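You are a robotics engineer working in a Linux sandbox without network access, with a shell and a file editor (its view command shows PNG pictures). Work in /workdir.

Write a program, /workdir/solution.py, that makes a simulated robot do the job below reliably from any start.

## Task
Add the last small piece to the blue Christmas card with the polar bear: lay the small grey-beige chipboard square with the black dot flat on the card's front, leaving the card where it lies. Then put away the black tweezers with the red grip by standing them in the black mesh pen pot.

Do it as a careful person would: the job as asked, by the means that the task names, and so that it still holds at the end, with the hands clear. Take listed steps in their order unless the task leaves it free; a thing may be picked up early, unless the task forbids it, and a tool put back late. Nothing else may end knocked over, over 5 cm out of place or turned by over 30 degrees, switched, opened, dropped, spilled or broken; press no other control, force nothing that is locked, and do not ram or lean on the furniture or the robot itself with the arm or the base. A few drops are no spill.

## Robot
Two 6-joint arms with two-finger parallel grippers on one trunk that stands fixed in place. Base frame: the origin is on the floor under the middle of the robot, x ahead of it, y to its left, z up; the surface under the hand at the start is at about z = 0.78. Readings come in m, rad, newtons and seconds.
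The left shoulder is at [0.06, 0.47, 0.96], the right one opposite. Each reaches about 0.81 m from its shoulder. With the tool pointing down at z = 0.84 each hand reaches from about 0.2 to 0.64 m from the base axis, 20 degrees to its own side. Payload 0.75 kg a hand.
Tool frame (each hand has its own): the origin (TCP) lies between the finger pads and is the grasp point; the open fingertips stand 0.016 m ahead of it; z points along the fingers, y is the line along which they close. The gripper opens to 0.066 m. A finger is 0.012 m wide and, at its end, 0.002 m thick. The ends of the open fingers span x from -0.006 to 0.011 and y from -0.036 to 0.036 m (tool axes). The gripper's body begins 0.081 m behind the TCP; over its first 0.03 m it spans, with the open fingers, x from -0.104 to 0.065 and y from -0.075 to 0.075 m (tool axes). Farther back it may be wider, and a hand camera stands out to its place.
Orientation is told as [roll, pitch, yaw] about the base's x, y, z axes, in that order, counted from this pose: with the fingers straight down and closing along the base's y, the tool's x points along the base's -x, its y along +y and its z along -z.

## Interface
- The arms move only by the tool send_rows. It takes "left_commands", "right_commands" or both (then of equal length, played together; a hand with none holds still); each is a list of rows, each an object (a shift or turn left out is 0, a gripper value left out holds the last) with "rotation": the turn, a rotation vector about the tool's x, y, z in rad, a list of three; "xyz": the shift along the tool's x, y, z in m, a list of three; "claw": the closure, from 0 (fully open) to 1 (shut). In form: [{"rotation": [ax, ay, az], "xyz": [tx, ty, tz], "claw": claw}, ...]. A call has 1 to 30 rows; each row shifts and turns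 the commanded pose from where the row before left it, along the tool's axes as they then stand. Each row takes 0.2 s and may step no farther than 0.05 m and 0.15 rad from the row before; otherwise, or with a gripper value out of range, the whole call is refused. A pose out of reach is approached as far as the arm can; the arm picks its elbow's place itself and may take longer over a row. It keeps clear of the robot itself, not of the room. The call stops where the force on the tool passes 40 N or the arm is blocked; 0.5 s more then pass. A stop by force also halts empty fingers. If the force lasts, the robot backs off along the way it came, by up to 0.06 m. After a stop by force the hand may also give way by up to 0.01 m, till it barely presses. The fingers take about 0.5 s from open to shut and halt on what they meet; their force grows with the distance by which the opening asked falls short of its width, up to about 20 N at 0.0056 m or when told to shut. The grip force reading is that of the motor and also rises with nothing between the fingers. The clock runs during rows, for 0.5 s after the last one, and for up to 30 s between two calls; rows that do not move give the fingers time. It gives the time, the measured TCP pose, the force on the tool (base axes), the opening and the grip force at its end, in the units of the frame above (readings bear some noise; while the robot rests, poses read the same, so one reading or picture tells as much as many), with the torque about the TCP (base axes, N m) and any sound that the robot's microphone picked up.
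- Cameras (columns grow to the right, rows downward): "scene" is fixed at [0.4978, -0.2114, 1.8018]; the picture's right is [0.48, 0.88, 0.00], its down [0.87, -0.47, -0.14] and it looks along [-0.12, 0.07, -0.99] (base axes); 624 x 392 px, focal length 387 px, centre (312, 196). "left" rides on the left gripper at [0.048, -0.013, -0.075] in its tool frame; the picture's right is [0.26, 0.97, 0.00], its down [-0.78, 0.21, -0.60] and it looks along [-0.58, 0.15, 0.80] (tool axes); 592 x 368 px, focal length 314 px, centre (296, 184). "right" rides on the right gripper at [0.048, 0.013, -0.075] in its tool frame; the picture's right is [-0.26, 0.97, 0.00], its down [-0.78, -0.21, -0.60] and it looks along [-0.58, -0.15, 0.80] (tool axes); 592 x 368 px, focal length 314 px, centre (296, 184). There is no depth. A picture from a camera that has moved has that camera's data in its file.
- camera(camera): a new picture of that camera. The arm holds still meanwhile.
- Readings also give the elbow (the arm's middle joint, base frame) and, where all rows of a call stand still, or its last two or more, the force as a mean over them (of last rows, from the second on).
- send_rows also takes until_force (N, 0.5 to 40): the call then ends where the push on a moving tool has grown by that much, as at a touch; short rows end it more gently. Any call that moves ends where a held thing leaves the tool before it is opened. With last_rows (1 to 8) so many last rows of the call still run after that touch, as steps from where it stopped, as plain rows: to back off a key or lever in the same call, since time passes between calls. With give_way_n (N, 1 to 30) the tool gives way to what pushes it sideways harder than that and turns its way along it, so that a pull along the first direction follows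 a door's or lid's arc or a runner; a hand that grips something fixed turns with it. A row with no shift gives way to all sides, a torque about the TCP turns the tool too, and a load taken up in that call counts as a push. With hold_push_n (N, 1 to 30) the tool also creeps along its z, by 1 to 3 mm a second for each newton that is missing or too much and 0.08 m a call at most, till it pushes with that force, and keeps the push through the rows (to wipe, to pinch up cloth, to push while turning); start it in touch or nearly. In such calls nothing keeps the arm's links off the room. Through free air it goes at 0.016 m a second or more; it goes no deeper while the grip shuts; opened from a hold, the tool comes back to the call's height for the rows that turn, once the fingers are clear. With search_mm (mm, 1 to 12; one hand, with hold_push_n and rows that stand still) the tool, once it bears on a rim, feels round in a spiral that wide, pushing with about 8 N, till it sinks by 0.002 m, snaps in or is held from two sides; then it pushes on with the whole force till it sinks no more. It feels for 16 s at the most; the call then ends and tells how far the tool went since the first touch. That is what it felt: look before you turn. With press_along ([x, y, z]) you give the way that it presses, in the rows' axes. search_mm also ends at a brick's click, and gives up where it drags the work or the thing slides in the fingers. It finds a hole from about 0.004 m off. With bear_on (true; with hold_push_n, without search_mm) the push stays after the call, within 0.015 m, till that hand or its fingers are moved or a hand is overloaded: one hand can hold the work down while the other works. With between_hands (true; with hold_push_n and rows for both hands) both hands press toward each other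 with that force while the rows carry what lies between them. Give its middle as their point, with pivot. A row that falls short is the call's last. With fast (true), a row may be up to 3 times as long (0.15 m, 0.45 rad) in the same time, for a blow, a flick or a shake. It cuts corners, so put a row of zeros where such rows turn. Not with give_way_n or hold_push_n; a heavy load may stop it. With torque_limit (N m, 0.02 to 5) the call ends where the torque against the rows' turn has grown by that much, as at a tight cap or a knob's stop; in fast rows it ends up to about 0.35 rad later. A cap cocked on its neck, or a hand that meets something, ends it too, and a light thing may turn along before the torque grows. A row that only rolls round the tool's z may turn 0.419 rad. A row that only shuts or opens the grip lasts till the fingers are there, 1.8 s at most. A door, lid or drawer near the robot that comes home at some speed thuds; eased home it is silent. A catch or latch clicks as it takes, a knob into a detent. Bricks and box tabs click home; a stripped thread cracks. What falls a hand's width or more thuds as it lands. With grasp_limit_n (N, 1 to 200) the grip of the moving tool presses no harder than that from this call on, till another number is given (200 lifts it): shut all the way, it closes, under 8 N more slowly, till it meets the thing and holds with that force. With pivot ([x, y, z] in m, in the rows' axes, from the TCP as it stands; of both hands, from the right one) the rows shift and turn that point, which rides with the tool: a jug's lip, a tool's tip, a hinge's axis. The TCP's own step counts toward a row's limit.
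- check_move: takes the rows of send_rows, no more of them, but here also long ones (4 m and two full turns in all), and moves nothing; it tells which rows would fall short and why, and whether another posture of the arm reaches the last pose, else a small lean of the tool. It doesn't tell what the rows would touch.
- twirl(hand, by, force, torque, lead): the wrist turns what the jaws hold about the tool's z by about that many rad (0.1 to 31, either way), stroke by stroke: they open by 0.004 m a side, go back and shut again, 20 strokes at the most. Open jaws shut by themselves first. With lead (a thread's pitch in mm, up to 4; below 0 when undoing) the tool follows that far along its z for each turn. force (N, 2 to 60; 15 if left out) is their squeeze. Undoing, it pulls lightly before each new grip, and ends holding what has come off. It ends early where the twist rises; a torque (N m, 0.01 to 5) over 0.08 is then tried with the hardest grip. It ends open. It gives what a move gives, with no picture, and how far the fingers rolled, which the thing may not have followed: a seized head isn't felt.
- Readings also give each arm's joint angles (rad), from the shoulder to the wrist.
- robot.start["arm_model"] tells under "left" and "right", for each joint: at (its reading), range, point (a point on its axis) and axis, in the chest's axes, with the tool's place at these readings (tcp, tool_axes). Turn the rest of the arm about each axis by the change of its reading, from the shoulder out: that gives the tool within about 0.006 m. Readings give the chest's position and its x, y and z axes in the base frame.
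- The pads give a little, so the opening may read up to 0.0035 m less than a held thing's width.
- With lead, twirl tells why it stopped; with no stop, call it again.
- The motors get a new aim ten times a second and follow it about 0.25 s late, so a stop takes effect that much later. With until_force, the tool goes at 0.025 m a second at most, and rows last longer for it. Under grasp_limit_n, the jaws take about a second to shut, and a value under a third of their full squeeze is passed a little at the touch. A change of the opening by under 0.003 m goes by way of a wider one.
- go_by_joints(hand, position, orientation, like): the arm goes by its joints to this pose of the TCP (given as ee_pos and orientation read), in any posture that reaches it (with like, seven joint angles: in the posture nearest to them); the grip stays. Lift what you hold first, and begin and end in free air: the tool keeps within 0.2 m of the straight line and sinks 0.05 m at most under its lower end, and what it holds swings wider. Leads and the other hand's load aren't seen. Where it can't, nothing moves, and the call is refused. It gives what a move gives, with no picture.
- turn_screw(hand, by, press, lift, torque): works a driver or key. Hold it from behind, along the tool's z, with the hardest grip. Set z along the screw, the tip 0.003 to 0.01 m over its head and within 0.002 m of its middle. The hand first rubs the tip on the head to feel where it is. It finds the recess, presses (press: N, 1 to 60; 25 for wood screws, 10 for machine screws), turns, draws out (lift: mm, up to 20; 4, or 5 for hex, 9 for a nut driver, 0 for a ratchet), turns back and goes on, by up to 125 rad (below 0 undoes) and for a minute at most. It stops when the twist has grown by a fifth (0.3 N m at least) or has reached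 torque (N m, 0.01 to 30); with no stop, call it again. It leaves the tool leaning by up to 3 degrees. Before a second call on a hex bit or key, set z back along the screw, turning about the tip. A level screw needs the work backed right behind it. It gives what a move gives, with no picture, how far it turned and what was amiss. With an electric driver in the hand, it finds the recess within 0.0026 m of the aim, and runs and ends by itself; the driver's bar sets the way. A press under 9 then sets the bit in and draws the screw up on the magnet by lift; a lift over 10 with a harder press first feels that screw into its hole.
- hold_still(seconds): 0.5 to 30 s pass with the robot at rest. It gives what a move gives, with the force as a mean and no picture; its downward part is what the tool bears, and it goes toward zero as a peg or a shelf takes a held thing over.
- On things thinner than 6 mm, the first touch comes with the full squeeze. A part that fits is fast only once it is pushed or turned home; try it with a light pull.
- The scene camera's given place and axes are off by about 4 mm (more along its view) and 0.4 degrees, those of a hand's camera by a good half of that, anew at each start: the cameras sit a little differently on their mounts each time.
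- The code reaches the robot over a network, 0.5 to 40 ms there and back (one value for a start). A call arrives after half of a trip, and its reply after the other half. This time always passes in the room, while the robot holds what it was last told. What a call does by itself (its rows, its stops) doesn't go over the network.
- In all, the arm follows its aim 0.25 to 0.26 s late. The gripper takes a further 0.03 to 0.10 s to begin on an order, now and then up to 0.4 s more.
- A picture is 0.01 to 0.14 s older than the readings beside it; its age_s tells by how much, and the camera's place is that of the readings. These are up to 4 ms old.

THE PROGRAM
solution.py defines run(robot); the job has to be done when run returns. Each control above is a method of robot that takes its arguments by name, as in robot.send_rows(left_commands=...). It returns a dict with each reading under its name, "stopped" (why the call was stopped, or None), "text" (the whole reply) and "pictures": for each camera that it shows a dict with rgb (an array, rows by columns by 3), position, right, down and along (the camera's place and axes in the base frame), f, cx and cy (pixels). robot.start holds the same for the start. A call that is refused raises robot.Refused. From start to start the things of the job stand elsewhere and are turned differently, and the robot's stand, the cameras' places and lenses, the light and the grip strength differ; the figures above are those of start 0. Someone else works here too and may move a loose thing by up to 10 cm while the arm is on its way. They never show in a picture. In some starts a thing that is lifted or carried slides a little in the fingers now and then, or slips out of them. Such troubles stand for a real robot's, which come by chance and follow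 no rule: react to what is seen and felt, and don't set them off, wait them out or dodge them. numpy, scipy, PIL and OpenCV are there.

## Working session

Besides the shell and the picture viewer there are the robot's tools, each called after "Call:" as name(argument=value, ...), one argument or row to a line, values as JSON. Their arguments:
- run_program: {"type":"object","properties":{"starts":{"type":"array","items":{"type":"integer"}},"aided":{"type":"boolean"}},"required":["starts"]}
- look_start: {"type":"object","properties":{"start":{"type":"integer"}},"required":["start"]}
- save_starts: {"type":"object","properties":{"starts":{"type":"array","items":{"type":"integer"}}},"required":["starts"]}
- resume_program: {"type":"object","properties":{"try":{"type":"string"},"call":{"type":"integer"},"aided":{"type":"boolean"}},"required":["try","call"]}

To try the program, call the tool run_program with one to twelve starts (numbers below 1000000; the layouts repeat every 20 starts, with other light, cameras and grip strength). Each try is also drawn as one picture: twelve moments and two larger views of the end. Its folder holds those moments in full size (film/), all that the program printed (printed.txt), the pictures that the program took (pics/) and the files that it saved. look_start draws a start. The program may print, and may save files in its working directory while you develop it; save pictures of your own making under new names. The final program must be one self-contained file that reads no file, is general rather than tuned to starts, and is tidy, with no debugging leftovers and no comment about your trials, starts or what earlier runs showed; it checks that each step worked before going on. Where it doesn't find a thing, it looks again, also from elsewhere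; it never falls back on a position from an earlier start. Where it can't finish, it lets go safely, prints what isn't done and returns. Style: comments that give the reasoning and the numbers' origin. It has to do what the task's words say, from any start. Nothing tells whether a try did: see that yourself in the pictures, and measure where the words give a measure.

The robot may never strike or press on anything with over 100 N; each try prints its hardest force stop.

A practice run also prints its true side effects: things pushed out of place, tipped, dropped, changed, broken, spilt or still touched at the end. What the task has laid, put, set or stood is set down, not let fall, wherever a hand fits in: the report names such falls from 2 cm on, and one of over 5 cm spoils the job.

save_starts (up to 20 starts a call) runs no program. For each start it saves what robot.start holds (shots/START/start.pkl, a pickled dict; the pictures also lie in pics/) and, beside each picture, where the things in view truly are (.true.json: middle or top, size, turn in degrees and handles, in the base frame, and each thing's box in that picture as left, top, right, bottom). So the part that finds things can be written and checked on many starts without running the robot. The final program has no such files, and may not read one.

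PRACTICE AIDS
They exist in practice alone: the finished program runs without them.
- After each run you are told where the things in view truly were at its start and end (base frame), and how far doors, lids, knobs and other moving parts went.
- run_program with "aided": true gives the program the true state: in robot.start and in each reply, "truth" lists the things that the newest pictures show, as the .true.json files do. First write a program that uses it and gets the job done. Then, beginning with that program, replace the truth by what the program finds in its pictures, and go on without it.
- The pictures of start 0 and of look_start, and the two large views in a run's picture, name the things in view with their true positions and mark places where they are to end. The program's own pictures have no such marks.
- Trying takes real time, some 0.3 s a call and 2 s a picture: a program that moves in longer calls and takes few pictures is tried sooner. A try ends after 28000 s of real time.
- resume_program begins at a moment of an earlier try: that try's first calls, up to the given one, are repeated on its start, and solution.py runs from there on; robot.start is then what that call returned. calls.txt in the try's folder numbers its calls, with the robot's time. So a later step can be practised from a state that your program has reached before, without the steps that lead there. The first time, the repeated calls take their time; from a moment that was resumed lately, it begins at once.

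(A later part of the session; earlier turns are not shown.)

Call:
run_program(
  starts=[2,3,4,5,10],
  aided=true,
)

```text
start 2: the program ran to its end; ended at 200 s after 104 calls; force stops 0; side effects: none; picture: runs/007_start2/film.png
truly, at the start (base frame, m): chipboard square middle [0.391, 0.155, 0.781], turned 160.0 degrees; tweezers middle [0.688, -0.189, 0.791], turned -99.0 degrees; pen pot middle [0.365, -0.376, 0.829], turned -160.0 degrees; ribbon bow middle [0.366, -0.008, 0.786], turned to -0.0 degrees (shut -4.0, open 60.0); ribbon bow middle [0.341, -0.025, 0.783], turned to -4.5 degrees (shut -9.0, open 60.0); card front middle [0.396, -0.002, 0.782], turned to -0.0 degrees (shut 0.0, open 172.0); wax pick middle [0.587, 0.013, 0.79], turned 99.0 degrees
truly, at the end (base frame, m): chipboard square middle [0.391, 0.155, 0.781], turned 160.0 degrees; tweezers middle [0.702, -0.14, 0.79], turned -99.0 degrees; pen pot middle [0.365, -0.376, 0.829], turned -160.0 degrees; scrap tray middle [0.525, 0.63, 0.792], turned -90.0 degrees
truly, parts that move: ribbon bow turns from -4 (shut) to 60 (open) degrees: -0 at the start, -0 to -0 on the way, -0 at the end; ribbon bow turns from -9 (shut) to 60 (open) degrees: -4.5 at the start, -4.5 to -4.5 on the way, -4.5 at the end; card front turns from 0 (shut) to 172 (open) degrees: -0 at the start, -0 to -0 on the way, -0 at the end; tweezer grip turns from 0 (shut) to 4 (open) degrees: -0 at the start, -0 to 0.3 on the way, -0 at the end; sequin box lid turns from 0 (shut) to 150 (open) degrees: -0 at the start, -0 to -0 on the way, -0 at the end
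v (36, 35, 13, 0, 12) (14.0, 1, 3.0) held 14.0 2
v (30, 40, 6, 6, 200) the hand does not see the tweezers at the same place as before
v (50, 35, 15, 0, 200) the right hand cannot reach [ 0.696 -0.14   0.821]
v (22, 45, 0, 8, 200) the right hand cannot reach [ 0.694 -0.167  0.817]
v (30, 35, 0, 15, 12) the right hand cannot reach [ 0.696 -0.16   0.818]
v (36, 35, 6, 8, 12) the right hand cannot reach [ 0.695 -0.156  0.819]
v (30, 45, 0, 8, 200) the right hand cannot reach [ 0.697 -0.158  0.817]
v (22, 35, 0, 15, 12) the right hand cannot reach [ 0.694 -0.169  0.818]

start 3: the program ran to its end; ended at 328 s after 215 calls; force stops 0; side effects: none; picture: runs/007_start3/film.png
truly, at the start (base frame, m): chipboard square middle [0.383, 0.049, 0.781], turned -1.0 degrees; tweezers middle [0.688, -0.189, 0.791], turned -99.0 degrees; pen pot middle [0.321, -0.287, 0.829], turned -111.0 degrees; card front middle [0.388, -0.069, 0.782], turned to -0.0 degrees (shut 0.0, open 172.0); ribbon bow middle [0.419, -0.066, 0.786], turned to -0.0 degrees (shut -4.0, open 60.0); ribbon bow middle [0.446, -0.051, 0.783], turned to -4.5 degrees (shut -9.0, open 60.0); wax pick middle [0.587, 0.013, 0.79], turned 99.0 degrees
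truly, at the end (base frame, m): chipboard square middle [0.383, 0.049, 0.781], turned -1.0 degrees; tweezers middle [0.688, -0.188, 0.79], turned -99.0 degrees; pen pot middle [0.321, -0.287, 0.829], turned -111.0 degrees; card offcut middle [0.525, 0.594, 0.784], turned -95.0 degrees; card offcut middle [0.525, 0.618, 0.784], turned -91.0 degrees; scrap tray middle [0.525, 0.63, 0.792], turned -90.0 degrees; card offcut middle [0.525, 0.642, 0.784], turned -87.0 degrees; card offcut middle [0.525, 0.666, 0.784], turned -83.0 degrees
truly, parts that move: card front turns from 0 (shut) to 172 (open) degrees: -0 at the start, -0 to -0 on the way, -0 at the end; ribbon bow turns from -4 (shut) to 60 (open) degrees: -0 at the start, -0 to -0 on the way, -0 at the end; ribbon bow turns from -9 (shut) to 60 (open) degrees: -4.5 at the start, -4.5 to -4.5 on the way, -4.5 at the end; tweezer grip turns from 0 (shut) to 4 (open) degrees: -0 at the start, -0 to 2.4 on the way, -0 at the end; sequin box lid turns from 0 (shut) to 150 (open) degrees: -0 at the start, -0 to -0 on the way, -0 at the end; ribbon bow turns from -9 (shut) to 60 (open) degrees: -4.5 at the start, -4.5 to -4.5 on the way, -4.5 at the end
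v (50, 35, 15, 0, 200) (13.8, 11, -4.0) held 13.8 11
v (22, 45, 0, 8, 200) the right hand cannot reach [ 0.687 -0.217  0.817]
v (30, 35, 0, 15, 12) (10.5, 1, -12.0) held 10.5 1
v (36, 35, 6, 8, 12) (12.5, 2, -2.0) held 12.5 2
v (30, 45, 0, 8, 200) the right hand cannot reach [ 0.685 -0.21   0.817]
v (22, 35, 0, 15, 12) the hand does not see the tweezers at the same place as before
v (36, 35, 13, 0, 12) (14.6, 2, 3.0) held 14.6 2
v (30, 40, 6, 6, 200) (11.8, 1, 2.0) held 11.8 1

start 4: the program ran to its end; ended at 216 s after 121 calls; force stops 0; side effects: none; picture: runs/007_start4/film.png
truly, at the start (base frame, m): chipboard square middle [0.397, 0.176, 0.781], turned -56.0 degrees; tweezers middle [0.688, -0.189, 0.791], turned -99.0 degrees; pen pot middle [0.422, -0.325, 0.829], turned -126.0 degrees; card front middle [0.393, 0.021, 0.782], turned to -0.0 degrees (shut 0.0, open 172.0); ribbon bow middle [0.406, -0.007, 0.786], turned to -0.0 degrees (shut -4.0, open 60.0); ribbon bow middle [0.428, -0.028, 0.783], turned to -4.5 degrees (shut -9.0, open 60.0); pointed paper snowflake middle [0.608, -0.33, 0.786], turned -82.0 degrees; pick cap middle [0.641, -0.23, 0.791], turned 69.0 degrees; feathery paper snowflake middle [0.637, -0.182, 0.786], turned -72.0 degrees; wax pick middle [0.587, 0.013, 0.79], turned 99.0 degrees; pointed paper snowflake middle [0.661, -0.228, 0.786], turned -70.0 degrees; tweezer grip middle [0.686, -0.196, 0.796], turned to -0.0 degrees (shut 0.0, open 4.0)
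truly, at the end (base frame, m): chipboard square middle [0.397, 0.176, 0.781], turned -56.0 degrees; tweezers middle [0.69, -0.189, 0.791], turned -98.0 degrees; pen pot middle [0.422, -0.325, 0.829], turned -126.0 degrees; card offcut middle [0.525, 0.594, 0.784], turned -95.0 degrees; scrap tray middle [0.525, 0.63, 0.792], turned -90.0 degrees
truly, parts that move: card front turns from 0 (shut) to 172 (open) degrees: -0 at the start, -0 to -0 on the way, -0 at the end; ribbon bow turns from -4 (shut) to 60 (open) degrees: -0 at the start, -0 to -0 on the way, -0 at the end; ribbon bow turns from -9 (shut) to 60 (open) degrees: -4.5 at the start, -4.5 to -4.5 on the way, -4.5 at the end; tweezer grip turns from 0 (shut) to 4 (open) degrees: -0 at the start, -0 to 2 on the way, -0 at the end; sequin box lid turns from 0 (shut) to 150 (open) degrees: -0 at the start, -0 to -0 on the way, -0 at the end; ribbon bow turns from -9 (shut) to 60 (open) degrees: -4.5 at the start, -4.5 to -4.5 on the way, -4.5 at the end
v (50, 35, 15, 0, 200) (14.0, 10, -4.0) held 14.0 11
v (22, 45, 0, 8, 200) the right hand cannot reach [ 0.681 -0.211  0.817]
v (30, 35, 0, 15, 12) the right hand cannot reach [ 0.683 -0.207  0.818]
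v (36, 35, 6, 8, 12) the right hand cannot reach [ 0.683 -0.2    0.819]
v (30, 45, 0, 8, 200) the right hand cannot reach [ 0.681 -0.207  0.817]
v (22, 35, 0, 15, 12) the right hand cannot reach [ 0.681 -0.214  0.818]
v (36, 35, 13, 0, 12) the right hand cannot reach [ 0.68  -0.199  0.82 ]
v (30, 40, 6, 6, 200) the right hand cannot reach [ 0.681 -0.205  0.819]

start 5: the program ran to its end; ended at 160 s after 83 calls; force stops 0; side effects: none; picture: runs/007_start5/film.png
truly, at the start (base frame, m): chipboard square middle [0.388, 0.221, 0.781], turned 165.0 degrees; tweezers middle [0.688, -0.189, 0.791], turned -99.0 degrees; pen pot middle [0.441, -0.239, 0.829], turned -70.0 degrees; ribbon bow middle [0.347, -0.086, 0.783], turned to -4.5 degrees (shut -9.0, open 60.0); ribbon bow middle [0.372, -0.069, 0.786], turned to -0.0 degrees (shut -4.0, open 60.0); card front middle [0.402, -0.063, 0.782], turned to -0.0 degrees (shut 0.0, open 172.0); wax pick middle [0.587, 0.013, 0.79], turned 99.0 degrees; feathery paper snowflake middle [0.637, -0.182, 0.786], turned -72.0 degrees; pick cap middle [0.641, -0.229, 0.791], turned 69.0 degrees; pointed paper snowflake middle [0.608, -0.33, 0.786], turned -82.0 degrees
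truly, at the end (base frame, m): chipboard square middle [0.388, 0.221, 0.781], turned 165.0 degrees; tweezers middle [0.688, -0.189, 0.791], turned -99.0 degrees; pen pot middle [0.441, -0.239, 0.829], turned -70.0 degrees; filming light switch middle [0.45, 0.531, 1.257], slid to -0.0 (shut 0.0, open 0.01); card offcut middle [0.525, 0.618, 0.784], turned -91.0 degrees; scrap tray middle [0.525, 0.63, 0.792], turned -90.0 degrees; card offcut middle [0.525, 0.642, 0.784], turned -87.0 degrees; card offcut middle [0.525, 0.666, 0.784], turned -83.0 degrees
truly, parts that move: ribbon bow turns from -9 (shut) to 60 (open) degrees: -4.5 at the start, -4.5 to -4.5 on the way, -4.5 at the end; ribbon bow turns from -4 (shut) to 60 (open) degrees: -0 at the start, -0 to -0 on the way, -0 at the end; card front turns from 0 (shut) to 172 (open) degrees: -0 at the start, -0 to -0 on the way, -0 at the end; filming light switch slides from 0 (shut) to 10 (open) mm: -0 at the start, -0 to -0 on the way, -0 at the end; tweezer grip turns from 0 (shut) to 4 (open) degrees: -0 at the start, -0 to -0 on the way, -0 at the end; sequin box lid turns from 0 (shut) to 150 (open) degrees: -0 at the start, -0 to -0 on the way, -0 at the end
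v (36, 35, 13, 0, 12) the right hand cannot reach [ 0.687 -0.207  0.82 ]
v (30, 40, 6, 6, 200) the right hand cannot reach [ 0.687 -0.213  0.819]
v (50, 35, 15, 0, 200) the right hand cannot reach [ 0.689 -0.194  0.821]
v (22, 45, 0, 8, 200) the right hand cannot reach [ 0.689 -0.219  0.817]
v (30, 35, 0, 15, 12) the right hand cannot reach [ 0.69  -0.213  0.818]
v (36, 35, 6, 8, 12) the right hand cannot reach [ 0.689 -0.208  0.819]
v (30, 45, 0, 8, 200) the right hand cannot reach [ 0.689 -0.213  0.817]
v (22, 35, 0, 15, 12) the right hand cannot reach [ 0.687 -0.222  0.818]

start 10: the program ran to its end; ended at 155 s after 83 calls; force stops 0; side effects: none; picture: runs/007_start10/film.png
truly, at the start (base frame, m): chipboard square middle [0.378, 0.258, 0.781], turned 107.0 degrees; tweezers middle [0.688, -0.139, 0.791], turned -99.0 degrees; pen pot middle [0.428, -0.351, 0.829], turned -8.0 degrees; ribbon bow middle [0.331, 0.125, 0.783], turned to -4.5 degrees (shut -9.0, open 60.0); ribbon bow middle [0.357, 0.107, 0.786], turned to -0.0 degrees (shut -4.0, open 60.0); card front middle [0.373, 0.081, 0.782], turned to -0.0 degrees (shut 0.0, open 172.0); wax pick middle [0.587, 0.063, 0.79], turned 99.0 degrees
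truly, at the end (base frame, m): chipboard square middle [0.378, 0.258, 0.781], turned 107.0 degrees; tweezers middle [0.688, -0.139, 0.791], turned -99.0 degrees; pen pot middle [0.428, -0.351, 0.829], turned -8.0 degrees; scrap tray middle [0.525, 0.68, 0.792], turned -90.0 degrees
truly, parts that move: ribbon bow turns from -9 (shut) to 60 (open) degrees: -4.5 at the start, -4.5 to -4.5 on the way, -4.5 at the end; ribbon bow turns from -4 (shut) to 60 (open) degrees: -0 at the start, -0 to -0 on the way, -0 at the end; card front turns from 0 (shut) to 172 (open) degrees: -0 at the start, -0 to -0 on the way, -0 at the end; tweezer grip turns from 0 (shut) to 4 (open) degrees: -0 at the start, -0 to -0 on the way, -0 at the end; sequin box lid turns from 0 (shut) to 150 (open) degrees: -0 at the start, -0 to -0 on the way, -0 at the end
v (30, 45, 0, 8, 200) the right hand cannot reach [ 0.678 -0.154  0.817]
v (22, 35, 0, 15, 12) the right hand cannot reach [ 0.677 -0.165  0.818]
v (36, 35, 13, 0, 12) the right hand cannot reach [ 0.678 -0.146  0.82 ]
v (30, 40, 6, 6, 200) the right hand cannot reach [ 0.68  -0.152  0.819]
v (50, 35, 15, 0, 200) the right hand cannot reach [ 0.679 -0.133  0.821]
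v (22, 45, 0, 8, 200) the right hand cannot reach [ 0.675 -0.163  0.817]
v (30, 35, 0, 15, 12) the right hand cannot reach [ 0.683 -0.154  0.818]
v (36, 35, 6, 8, 12) the right hand cannot reach [ 0.68  -0.15   0.819]
```

```bash
cd /workdir && cat build.sh && wc -l src/* && cat src/a_head.py && cat src/b_see.py
```

```text
#!/bin/bash
# ./build.sh dev  -> with tracing;  ./build.sh -> final
cd /workdir; cat src/a_head.py src/b_see.py src/c_arm.py src/d_job.py > solution.py
[ "$1" = dev ] && cat src/z_dev.py >> solution.py
python3 -c "import solution"; wc -l solution.py
  113 src/a_head.py
  353 src/b_see.py
  280 src/c_arm.py
  349 src/d_job.py
   67 src/z_dev.py
   41 src/z_exp.py
 1203 total
"""Lay the chipboard square on the Christmas card, then stand the tweezers in the pen pot.

The fixed camera tells roughly where things are. The arm's readings are degrees off, so
before a grasp the hand finds its true tilt and height from two pictures of the table's
texture, and from then on it steers by its own camera. Each thing is looked at again just
before it is touched, and each step is checked and, if need be, done again.

Lengths are in metres and angles in radians, in the base frame unless told otherwise.
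"""
import copy
from collections import namedtuple
from contextlib import suppress
from itertools import product

import cv2
import numpy as np
from scipy.ndimage import gaussian_filter1d
from scipy.optimize import least_squares
from scipy.spatial.transform import Rotation

DEG = np.pi / 180
UP = np.array([0.0, 0.0, 1.0])

# The room. The table's height is given; the cutting mat on it is 6 mm thick.
TABLE_Z = 0.780
MAT_Z = 0.786
SAFE_Z = 0.93       # with the TCP this high, the fingers pass 3 cm over the pot, the tallest thing
# Middle and half size of the part of the table that the arms can get to.
WORK_MIDDLE = (0.54, -0.05)
WORK_HALF = (0.32, 0.58)

# The things' shapes, measured in rectified close-up pictures.
SQUARE_HALF = np.array([0.0165, 0.018])
SQUARE_TOP = 0.001
DOT_PLACE = np.array([0.0, 0.0045, 0.0])    # from the square's middle
DOT_RADIUS = 0.009
CARD_HALF = np.array([0.0695, 0.0535])      # the card's x runs from its fold to the greeting
CARD_TOP = 0.005                            # its raised middle panel
STAMP_X = -0.0125                           # the dark blue frame round the bear
STAMP_HALF = np.array([0.0235, 0.0195])
# The ribbon bow reaches to (-3, -9) mm on the card; here the square lies flat beside it.
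LAY_PLACE = np.array([-0.014, 0.011, 0.0])
# On the tweezers, from the surface under their 8 mm wide waist, with x along the handle.
TAIL = np.array([-0.027, 0.0, 0.005])
RIVET = np.array([-0.020, 0.0, 0.006])
PAD = np.array([0.034, 0.0, 0.010])
PAD_HALF = np.array([0.0145, 0.007])
POINTS = np.array([0.093, 0.0, 0.005])
POT_RADIUS = 0.039                          # middle of the rim's wire
POT_FOOT_RADIUS = 0.035
POT_HEIGHT = 0.098
POT_FLOOR = 0.003

# The hand, in tool axes, with y counted outward from a finger's inner face: the two corners
# of a fingertip and the edges that run back from them, triangulated with the hand's camera.
TIP_NEAR = np.array([0.0092, 0.0, 0.016])
TIP_FAR = np.array([-0.0012, 0.0, 0.016])
EDGE_NEAR = np.array([0.178, 0.507, -1.0])
EDGE_FAR = np.array([-0.359, 0.098, -1.0])
FULL_OPENING = 0.066

# A thing's middle at the height of the surface that it lies on, and its turn about z.
Thing = namedtuple("Thing", "place yaw")


class Setback(Exception):
    """A step did not go as it should; the message tells what was seen or felt."""


# ---------------------------------------------------------------- geometry

def rotation(vector):
    return Rotation.from_rotvec(vector).as_matrix()


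def rotation_vector(matrix):
    return Rotation.from_matrix(matrix).as_rotvec()


def heading(angle):
    """Level unit vectors at these angles from the x axis."""
    return np.stack([np.cos(angle), np.sin(angle), np.zeros_like(angle)], -1)


def circle(count):
    return heading(np.linspace(0, 2 * np.pi, count, endpoint=False))


def wrapped(angle, period=2 * np.pi):
    return (angle + period / 2) % period - period / 2


def level_distance(a, b):
    return np.linalg.norm((np.asarray(a) - b)[..., :2], axis=-1)


def on_thing(thing, points):
    """Points given in a thing's own axes, in the base frame."""
    return thing.place + np.asarray(points) @ rotation(UP * thing.yaw).T


def rectangle(half, count):
    """Points along a rectangle's sides, clear of its corners, and their outward normals."""
    normals = np.repeat(circle(4), count, axis=0)
    along = np.tile(np.linspace(-0.8, 0.8, count), 4)[:, None] * np.cross(UP, normals)
    return (normals + along) * [*half, 0], normals


def hand_axes(yaw, pitch=0.0, roll=0.0):
    """Tool axes with the fingers down, then swung toward yaw by pitch and to its left by roll."""
    return Rotation.from_euler("ZXY", [yaw, roll, -pitch]).as_matrix() @ np.diag([-1.0, 1.0, -1.0])


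# ---------------------------------------------------------------- pictures

LIGHT, RED, YELLOW = range(3)


def tones_of(rgb):
    """Log brightness, red over green and green over blue: light and colour cast only shift them."""
    red, green, blue = np.moveaxis(np.log(np.asarray(rgb, np.float32) + 4), -1, 0)
    return np.dstack([(red + green + blue) / 3, red - green, green - blue])


def sample(image, pixels):
    """The image's values at these (column, row) places; NaN outside it."""
    places = np.clip(pixels, -9, 9999).astype(np.float32).reshape(-1, pixels.shape[-2], 2)
    values = cv2.remap(image, places, None, cv2.INTER_LINEAR, borderValue=(np.nan,) * 3)
    return values.reshape(pixels.shape[:-1] + image.shape[2:])


def capped(values, cap):
    """Evidence from -1 to 1; what is hidden counts neither for nor against."""
    return np.nan_to_num(np.clip(values / cap, -1, 1))


class View:
    """A picture with its camera. Tones are told relative to the table's wood; hidden is NaN.

    On that scale the mat is about (0.1, -0.10, -0.23), the card (0.1, -0.28, -0.23), the red
    pad (-1.0, 0.85, -0.17), and black things are below -0.8 in light.
    """

    def __init__(self, picture, wood=0.0):
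        self.tones = tones_of(picture["rgb"]) - np.float32(wood)
        self.position = np.array(picture["position"], float)
        axes = np.column_stack([picture["right"], picture["down"], picture["along"]])
        self.axes = Rotation.from_matrix(axes).as_matrix()
        self.focal = picture["f"]
        self.centre = np.array([picture["cx"], picture["cy"]]) - 0.5

    def project(self, points):
        local = (points - self.position) @ self.axes
        return self.centre + self.focal * local[..., :2] / np.maximum(local[..., 2:], 1e-4)

    def rays(self, pixels):
        return (pixels - self.centre) / self.focal @ self.axes[:, :2].T + self.axes[:, 2]

    def on_level(self, pixels, z):
        rays = self.rays(pixels)
        return self.position + rays * (z - self.position[2]) / rays[..., 2:]

    def at(self, points):
        return sample(self.tones, self.project(points))

    def plan(self, z, step, middle=WORK_MIDDLE, half=WORK_HALF):
        """A level grid of points and their tones: the picture as if seen from straight above."""
        xs, ys = (m + np.arange(-h, h, step) for m, h in zip(middle, np.broadcast_to(half, 2)))
        points = np.stack(np.meshgrid(xs, ys, z, indexing="ij"), -1)[:, :, 0]
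        return points, self.at(points)

    def moved(self, pivot, turn, shift):
        other = copy.copy(self)
        other.axes = turn @ self.axes
        other.position = pivot + turn @ (self.position - pivot) + shift
        return other


def wood_tone(picture):
    """The table's tone in this camera: the yellower of the bright pixels on the work area."""
    tones = View(picture).plan(TABLE_Z, 0.005)[1].reshape(-1, 3)
    tones = tones[tones[:, LIGHT] > np.nanpercentile(tones[:, LIGHT], 90) - 0.6]
    return np.median(tones[tones[:, YELLOW] > np.percentile(tones[:, YELLOW], 92) - 0.1], axis=0)


def is_wood(tones):
    return (np.abs(tones) < [0.8, 0.1, 0.11]).all(-1)


def is_mat(tones):
    return (np.abs(tones - [0, -0.10, -0.23]) < [0.7, 0.08, 0.1]).all(-1)


def surface_under(view, place, radius):
    """The height of the table or of the mat, whichever shows more of round this place."""
    tones = view.plan(TABLE_Z, 0.003, place, radius)[1]
    return MAT_Z if is_mat(tones).sum() > 2 * is_wood(tones).sum() else TABLE_Z


def set_on_surface(view, point, top, radius):
    """The foot of a thing whose top, this high above its surface, shows where the point does."""
    z = surface_under(view, point, radius)
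    return view.on_level(view.project(point), z + top) - UP * top


def ring_steps(image, inner, outer, count):
    """Round each cell of a plan, by direction: how the value rises from one radius to the other."""
    def shifted(offset):
        matrix = np.float32([[1, 0, -offset[1]], [0, 1, -offset[0]]])
        return cv2.warpAffine(image, matrix, image.shape[::-1], borderValue=np.nan)
    return np.array([shifted(way * outer) - shifted(way * inner) for way in circle(count)])


def peak(score):
    return np.unravel_index(np.argmax(score), score.shape)


def fit_outline(image, outline, guess, spread):
    """Fit outline(parameters) = (pixels, pixels just outside them) to edges where the image rises.

    Gives the parameters and the share of the outline that lies within a pixel of such an edge.
    """
    found = guess = np.array(guess, float)
    for reach in (8, 4, 3):
        pixels, outside = outline(found)
        normals = (outside - pixels) / np.linalg.norm(outside - pixels, axis=1, keepdims=True)
        steps = np.arange(-reach - 2, reach + 2.05, 0.1)
        profiles = sample(image, pixels[:, None] + normals[:, None] * steps[:, None])
        slopes = gaussian_filter1d(profiles, 8, axis=1, order=1, truncate=2.5)[:, 20:-20]
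        slopes = np.nan_to_num(slopes)
        seen = slopes.max(1) > 0
        edges = pixels + normals * steps[20 + slopes.argmax(1), None]

        def misses(parameters):
            return ((outline(parameters)[0] - edges) * normals).sum(1)[seen]

        found = least_squares(lambda x: np.r_[misses(x), 0.5 * (x - guess) / spread], found,
                              loss="soft_l1", f_scale=0.5, x_scale=spread).x
    return found, np.sum(np.abs(misses(found)) < 1) / len(pixels)


# ---------------------------------------------------------------- finding the things

def find_square(view, before=None):
    """A black disc with light all round it, on a board that differs in hue from what it lies on."""
    step = 0.0015
    points, tones = view.plan(TABLE_Z + SQUARE_TOP, step)
    # The dot is glossy: under a highlight it is hardly darker than the board, but still bluer.
    rises = ring_steps(tones @ np.float32([1, 2, 2]), 0.0055 / step, 0.0125 / step, 12)
    score = np.sort(np.nan_to_num(rises), axis=0)[2]
    for _ in range(6):
        if score.max() < 0.55:
            break
        near = level_distance(points, points[peak(score)]) < 0.02
        dot = points[near & (score > 0.6 * score.max())].mean(0)
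        score[near] = 0
        square = board_round(view, set_on_surface(view, dot, SQUARE_TOP, 0.05))
        if square:
            return square
    return None


def board_round(view, dot):
    """The square whose dot is here, or None if no such board shows round it."""
    top = UP * SQUARE_TOP
    ring = view.at(dot + top + circle(24) * 0.012)
    if np.isnan(ring).mean() > 0.5:
        return None
    board = np.nanmedian(ring, axis=0)
    if not (abs(board[RED] + 0.02) < 0.1 and -0.25 < board[YELLOW] < -0.04):
        return None
    hues = cv2.GaussianBlur(view.tones - board, (3, 3), 0)[..., [RED, YELLOW]]
    unlike = np.minimum(np.linalg.norm(hues, axis=-1), 0.15)
    sides, normals = rectangle(SQUARE_HALF, 10)

    def outline(x, margin=0.0):
        thing = Thing(dot + top + [x[0], x[1], 0], x[2])
        return [view.project(on_thing(thing, (sides - DOT_PLACE) * x[3] + normals * out))
                for out in (-margin, 0.002)]

    def contrast(yaw):
        inside, outside = outline([0, 0, yaw, 1], 0.002)
        return capped(sample(unlike, outside) - sample(unlike, inside), 0.1).mean()

    yaw = max(np.arange(0, 360, 4) * DEG, key=contrast)
    x, _ = fit_outline(unlike, outline, [0, 0, yaw, 1], np.array([0.001, 0.001, 0.05, 0.03]))
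    if contrast(yaw) < 0.15:
        return None
    return Thing(on_thing(Thing(dot + [x[0], x[1], 0], x[2]), -DOT_PLACE * x[3]), x[2])


def find_card(view, before=None):
    """A blue rectangle of the card's size; the frame round the bear tells its top from its foot.

    A quarter of it has to show, which rules out the other blue things on the table. Near where
    it was seen before, and turned much as it was, less will do.
    """
    step = 0.002
    middle, half, yaws, least = WORK_MIDDLE, WORK_HALF, np.arange(0, 360, 4) * DEG, 0.25
    if before:
        middle, half, yaws, least = before.place, 0.2, before.yaw + np.arange(-21, 22, 3) * DEG, 0.08
    points, tones = view.plan(TABLE_Z + CARD_TOP, step, middle, half)
    bright = tones[..., LIGHT] > -0.7
    blue = bright & (tones[..., RED] < -0.18)
    evidence = np.float32(blue - 1.0 * is_wood(tones) - 0.2 * is_mat(tones))
    deep = np.float32(capped(np.minimum(tones[..., RED] + 0.3, 0), -0.4) * blue)
    cells = np.mgrid[-45:46, -45:46].transpose(1, 2, 0) * step
    best, card = -np.inf, None
    for yaw in yaws:
        local = cells @ rotation(UP * yaw)[:2, :2]
        edge = (np.abs(local) - CARD_HALF).max(-1)
        frame = np.abs((np.abs(local - [STAMP_X, 0]) - STAMP_HALF).max(-1))
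        score = cv2.filter2D(evidence, -1, np.float32(edge < 0), borderType=cv2.BORDER_CONSTANT)
        score += cv2.filter2D(deep, -1, np.float32(3 * (frame < 0.003) - (frame < 0.009)))
        if score.max() > best:
            best, card = score.max(), Thing(points[peak(score)], yaw)
    if best * step ** 2 < least * 4 * CARD_HALF.prod():
        return None
    return Thing(set_on_surface(view, card.place, CARD_TOP, 0.1), card.yaw)


def find_pot(view, middle=WORK_MIDDLE, half=WORK_HALF, least=0.45):
    """A thin dark ring at the rim's height straight above a dark disc on the table."""
    step = 0.002
    points, low = view.plan(TABLE_Z + POT_FLOOR, step, middle, half)
    high = view.plan(TABLE_Z + POT_HEIGHT - 0.001, step, middle, half)[1]
    rim = ring_steps(high[..., LIGHT], POT_RADIUS / step, POT_RADIUS / step + 3, 36)
    foot = ring_steps(low[..., LIGHT], POT_FOOT_RADIUS / step - 2, POT_FOOT_RADIUS / step + 5, 36)
    score = (2 * capped(rim, 0.9).mean(0) + capped(foot, 0.4).mean(0)) / 3
    if score.max() < least:
        return None
    return Thing(points[peak(score)] - UP * POT_FLOOR, 0.0)


def is_pad(tones):
    return (tones[..., RED] > 0.45) & (tones[..., YELLOW] < 0.05) & (tones[..., LIGHT] > -1.7)


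def find_tweezers(view, before=None):
    """Lying tweezers: a red oval with a narrow black handle, which ends in a bright rivet.

    The place is that of their waist, and the yaw is toward the points.
    """
    step = 0.001
    points, tones = view.plan(MAT_Z + PAD[2], step)
    count, labels, stats, _ = cv2.connectedComponentsWithStats(np.uint8(is_pad(tones)))
    shares = stats[:, cv2.CC_STAT_AREA] * step ** 2 / (np.pi * PAD_HALF.prod())
    yaws = before.yaw + np.arange(-25, 26) * DEG if before else np.arange(360) * DEG
    along, across = heading(yaws)[:, None], heading(yaws + np.pi / 2)[:, None]
    best, found = 0.4, None
    for label in range(1, count):
        if not 0.35 < shares[label] < 2.5:
            continue
        pad = set_on_surface(view, points[labels == label].mean(0), PAD[2], 0.04)
        handle = pad + UP * PAD[2] + along * np.linspace(-0.05, -0.02, 12)[:, None]
        light = [view.at(handle + across * side)[..., LIGHT] for side in (-0.011, -0.002, 0.002, 0.011)]
        flanks = np.hstack([light[0] - light[1], light[3] - light[2]])
        score = capped(flanks, 1.0).sum(1) / np.maximum(np.isfinite(flanks).sum(1), 12)
        score = gaussian_filter1d(score, 3, mode="wrap")
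        if score.max() > best:
            best, yaw = score.max(), yaws[score.argmax()]
            found = Thing(pad - PAD[0] * heading(yaw), yaw)
    rivet = find_rivet(view, found) if found else None
    if rivet is None:
        return found
    yaw = np.arctan2(*(on_thing(found, PAD) - rivet)[1::-1])
    return Thing(on_thing(Thing(rivet, yaw), -RIVET), yaw)


def find_rivet(view, tweezers):
    """The bright spot 4.5 mm across in the black tail, if it shows within 14 mm of its place."""
    step = 0.0003
    guess = on_thing(tweezers, RIVET)
    points, tones = view.plan(guess[2], step, guess, 0.018)
    light = cv2.GaussianBlur(tones[..., LIGHT], (0, 0), 1.5)
    score = np.nan_to_num(-ring_steps(light, 0.001 / step, 0.0035 / step, 12)).min(0)
    return points[score > 0.8 * score.max()].mean(0) if score.max() > 0.4 else None


# ---------------------------------------------------------------- the hand's true pose

def texture(view, place, step):
    """A plan of the fine grain of the surface round this place, and where it is bare."""
    points, tones = view.plan(place[2], step, place, 0.13)
    smooth = cv2.GaussianBlur(tones, (7, 7), 0)
    bare = is_wood(smooth)
    if place[2] > (TABLE_Z + MAT_Z) / 2:
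        # White things on the mat are yellower than it by 0.06 or more.
        bare = is_mat(smooth)
        bare &= smooth[..., YELLOW] < np.percentile(smooth[bare, YELLOW], 15) + 0.05
    bare = cv2.erode(np.float32(bare), np.ones((7, 7)))
    light = np.nan_to_num(tones[..., LIGHT])
    shade = cv2.GaussianBlur(light * bare, (0, 0), 3) / (cv2.GaussianBlur(bare, (0, 0), 3) + 1e-6)
    return points, (cv2.GaussianBlur(light, (0, 0), 0.8) - shade) * bare, bare


def match_texture(first, second, place, reach):
    """Pixels in two views that show the same patch, each pair with a weight by direction.

    Wood grain fixes a patch across the grain far better than along it, hence the weights.
    """
    step, half = 0.0005, 16
    points, grain_a, bare_a = texture(first, place, step)
    _, grain_b, bare_b = texture(second, place, step)
    usable = cv2.blur(bare_a * bare_b, (2 * half + 1,) * 2) > 0.7
    wide = half + reach
    pairs = []
    for i in range(wide, len(points) - wide, 12):
        for j in range(wide, len(points) - wide, 12):
            if not usable[i, j]:
                continue
            score = cv2.matchTemplate(grain_b[i - wide:i + wide + 1, j - wide:j + wide + 1],
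                                      grain_a[i - half:i + half + 1, j - half:j + half + 1],
                                      cv2.TM_CCOEFF_NORMED)
            u, v = peak(score)
            if score[u, v] < 0.5 or min(u, v) == 0 or max(u, v) == 2 * reach:
                continue
            # A paraboloid through the peak and its neighbours gives the fraction of a cell.
            s = score[u - 1:u + 2, v - 1:v + 2].astype(float)
            mixed = (s[0, 2] + s[2, 0] - s[0, 0] - s[2, 2]) / 4
            bend = [[2 * s[1, 1] - s[0, 1] - s[2, 1], mixed], [mixed, 2 * s[1, 1] - s[1, 0] - s[1, 2]]]
            sharpness, ways = np.linalg.eigh(bend)
            if sharpness[0] < 1e-4:
                continue
            fraction = np.linalg.solve(bend, [s[2, 1] - s[0, 1], s[1, 2] - s[1, 0]]) / 2
            if np.abs(fraction).max() < 1.5:
                shift = np.r_[(fraction + [u, v] - reach) * step, 0]
                pairs.append((first.project(points[i, j]), second.project(points[i, j] + shift),
                              (ways * np.sqrt(sharpness / sharpness[1])).T))
    if len(pairs) < 25:
        raise Setback("too little of the table's texture shows to level the hand")
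    return map(np.array, zip(*pairs))


def level_error(views, pivots, places):
    """The turn and rise of the hand that make two views agree, which show one thing at these places."""
    # Unknowns and their likely sizes: the turn (the 2 to 6 degrees given), the rise, and the
    # far smaller turn and shift by which the error changes from one view to the other.
    spread = np.r_[[4 * DEG] * 3, 0.005, [0.25 * DEG] * 3, [0.0006] * 3]

    def corrected(x):
        return (views[0].moved(pivots[0], rotation(x[:3] + x[4:7]), UP * x[3] + x[7:]),
                views[1].moved(pivots[1], rotation(x[:3]), UP * x[3]))

    def misses(x, z, pixels_a, pixels_b, weights):
        a, b = corrected(x)
        return np.einsum("nij,nj->ni", weights, (a.on_level(pixels_a, z) - b.on_level(pixels_b, z))[:, :2])

    def fitted(x, matches, trust):
        return least_squares(lambda x: np.r_[(misses(x, *matches) * trust).ravel(), x / spread], x,
                             x_scale=spread).x

    # The thing gives a first fit, close enough not to mistake a line of the mat's grid for the next.
    pixels = [view.project(place[None]) for view, place in zip(views, places)]
    x = fitted(np.zeros(10), (places[1][2], *pixels, np.eye(2)[None]), 1 / 0.0007)
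    place = np.r_[places[1][:2], surface_under(views[0], places[0], 0.12)]
    for reach, tolerances in ((7, (2e-3, 1e-3, 4e-4)), (5, (4e-4, 2e-4)), (4, (2e-4, 1e-4))):
        matches = place[2], *match_texture(*corrected(x), place, reach)
        # Narrowing the tolerance sheds false matches and things that stand above the surface.
        for tolerance in tolerances:
            squares = (misses(x, *matches) ** 2).sum(1, keepdims=True)
            x = fitted(x, matches, tolerance / (tolerance ** 2 + squares))
    if np.mean(squares < 0.0003 ** 2) < 0.4:
        raise Setback("two pictures of the table do not agree")
    return rotation(x[:3]), x[3]
```

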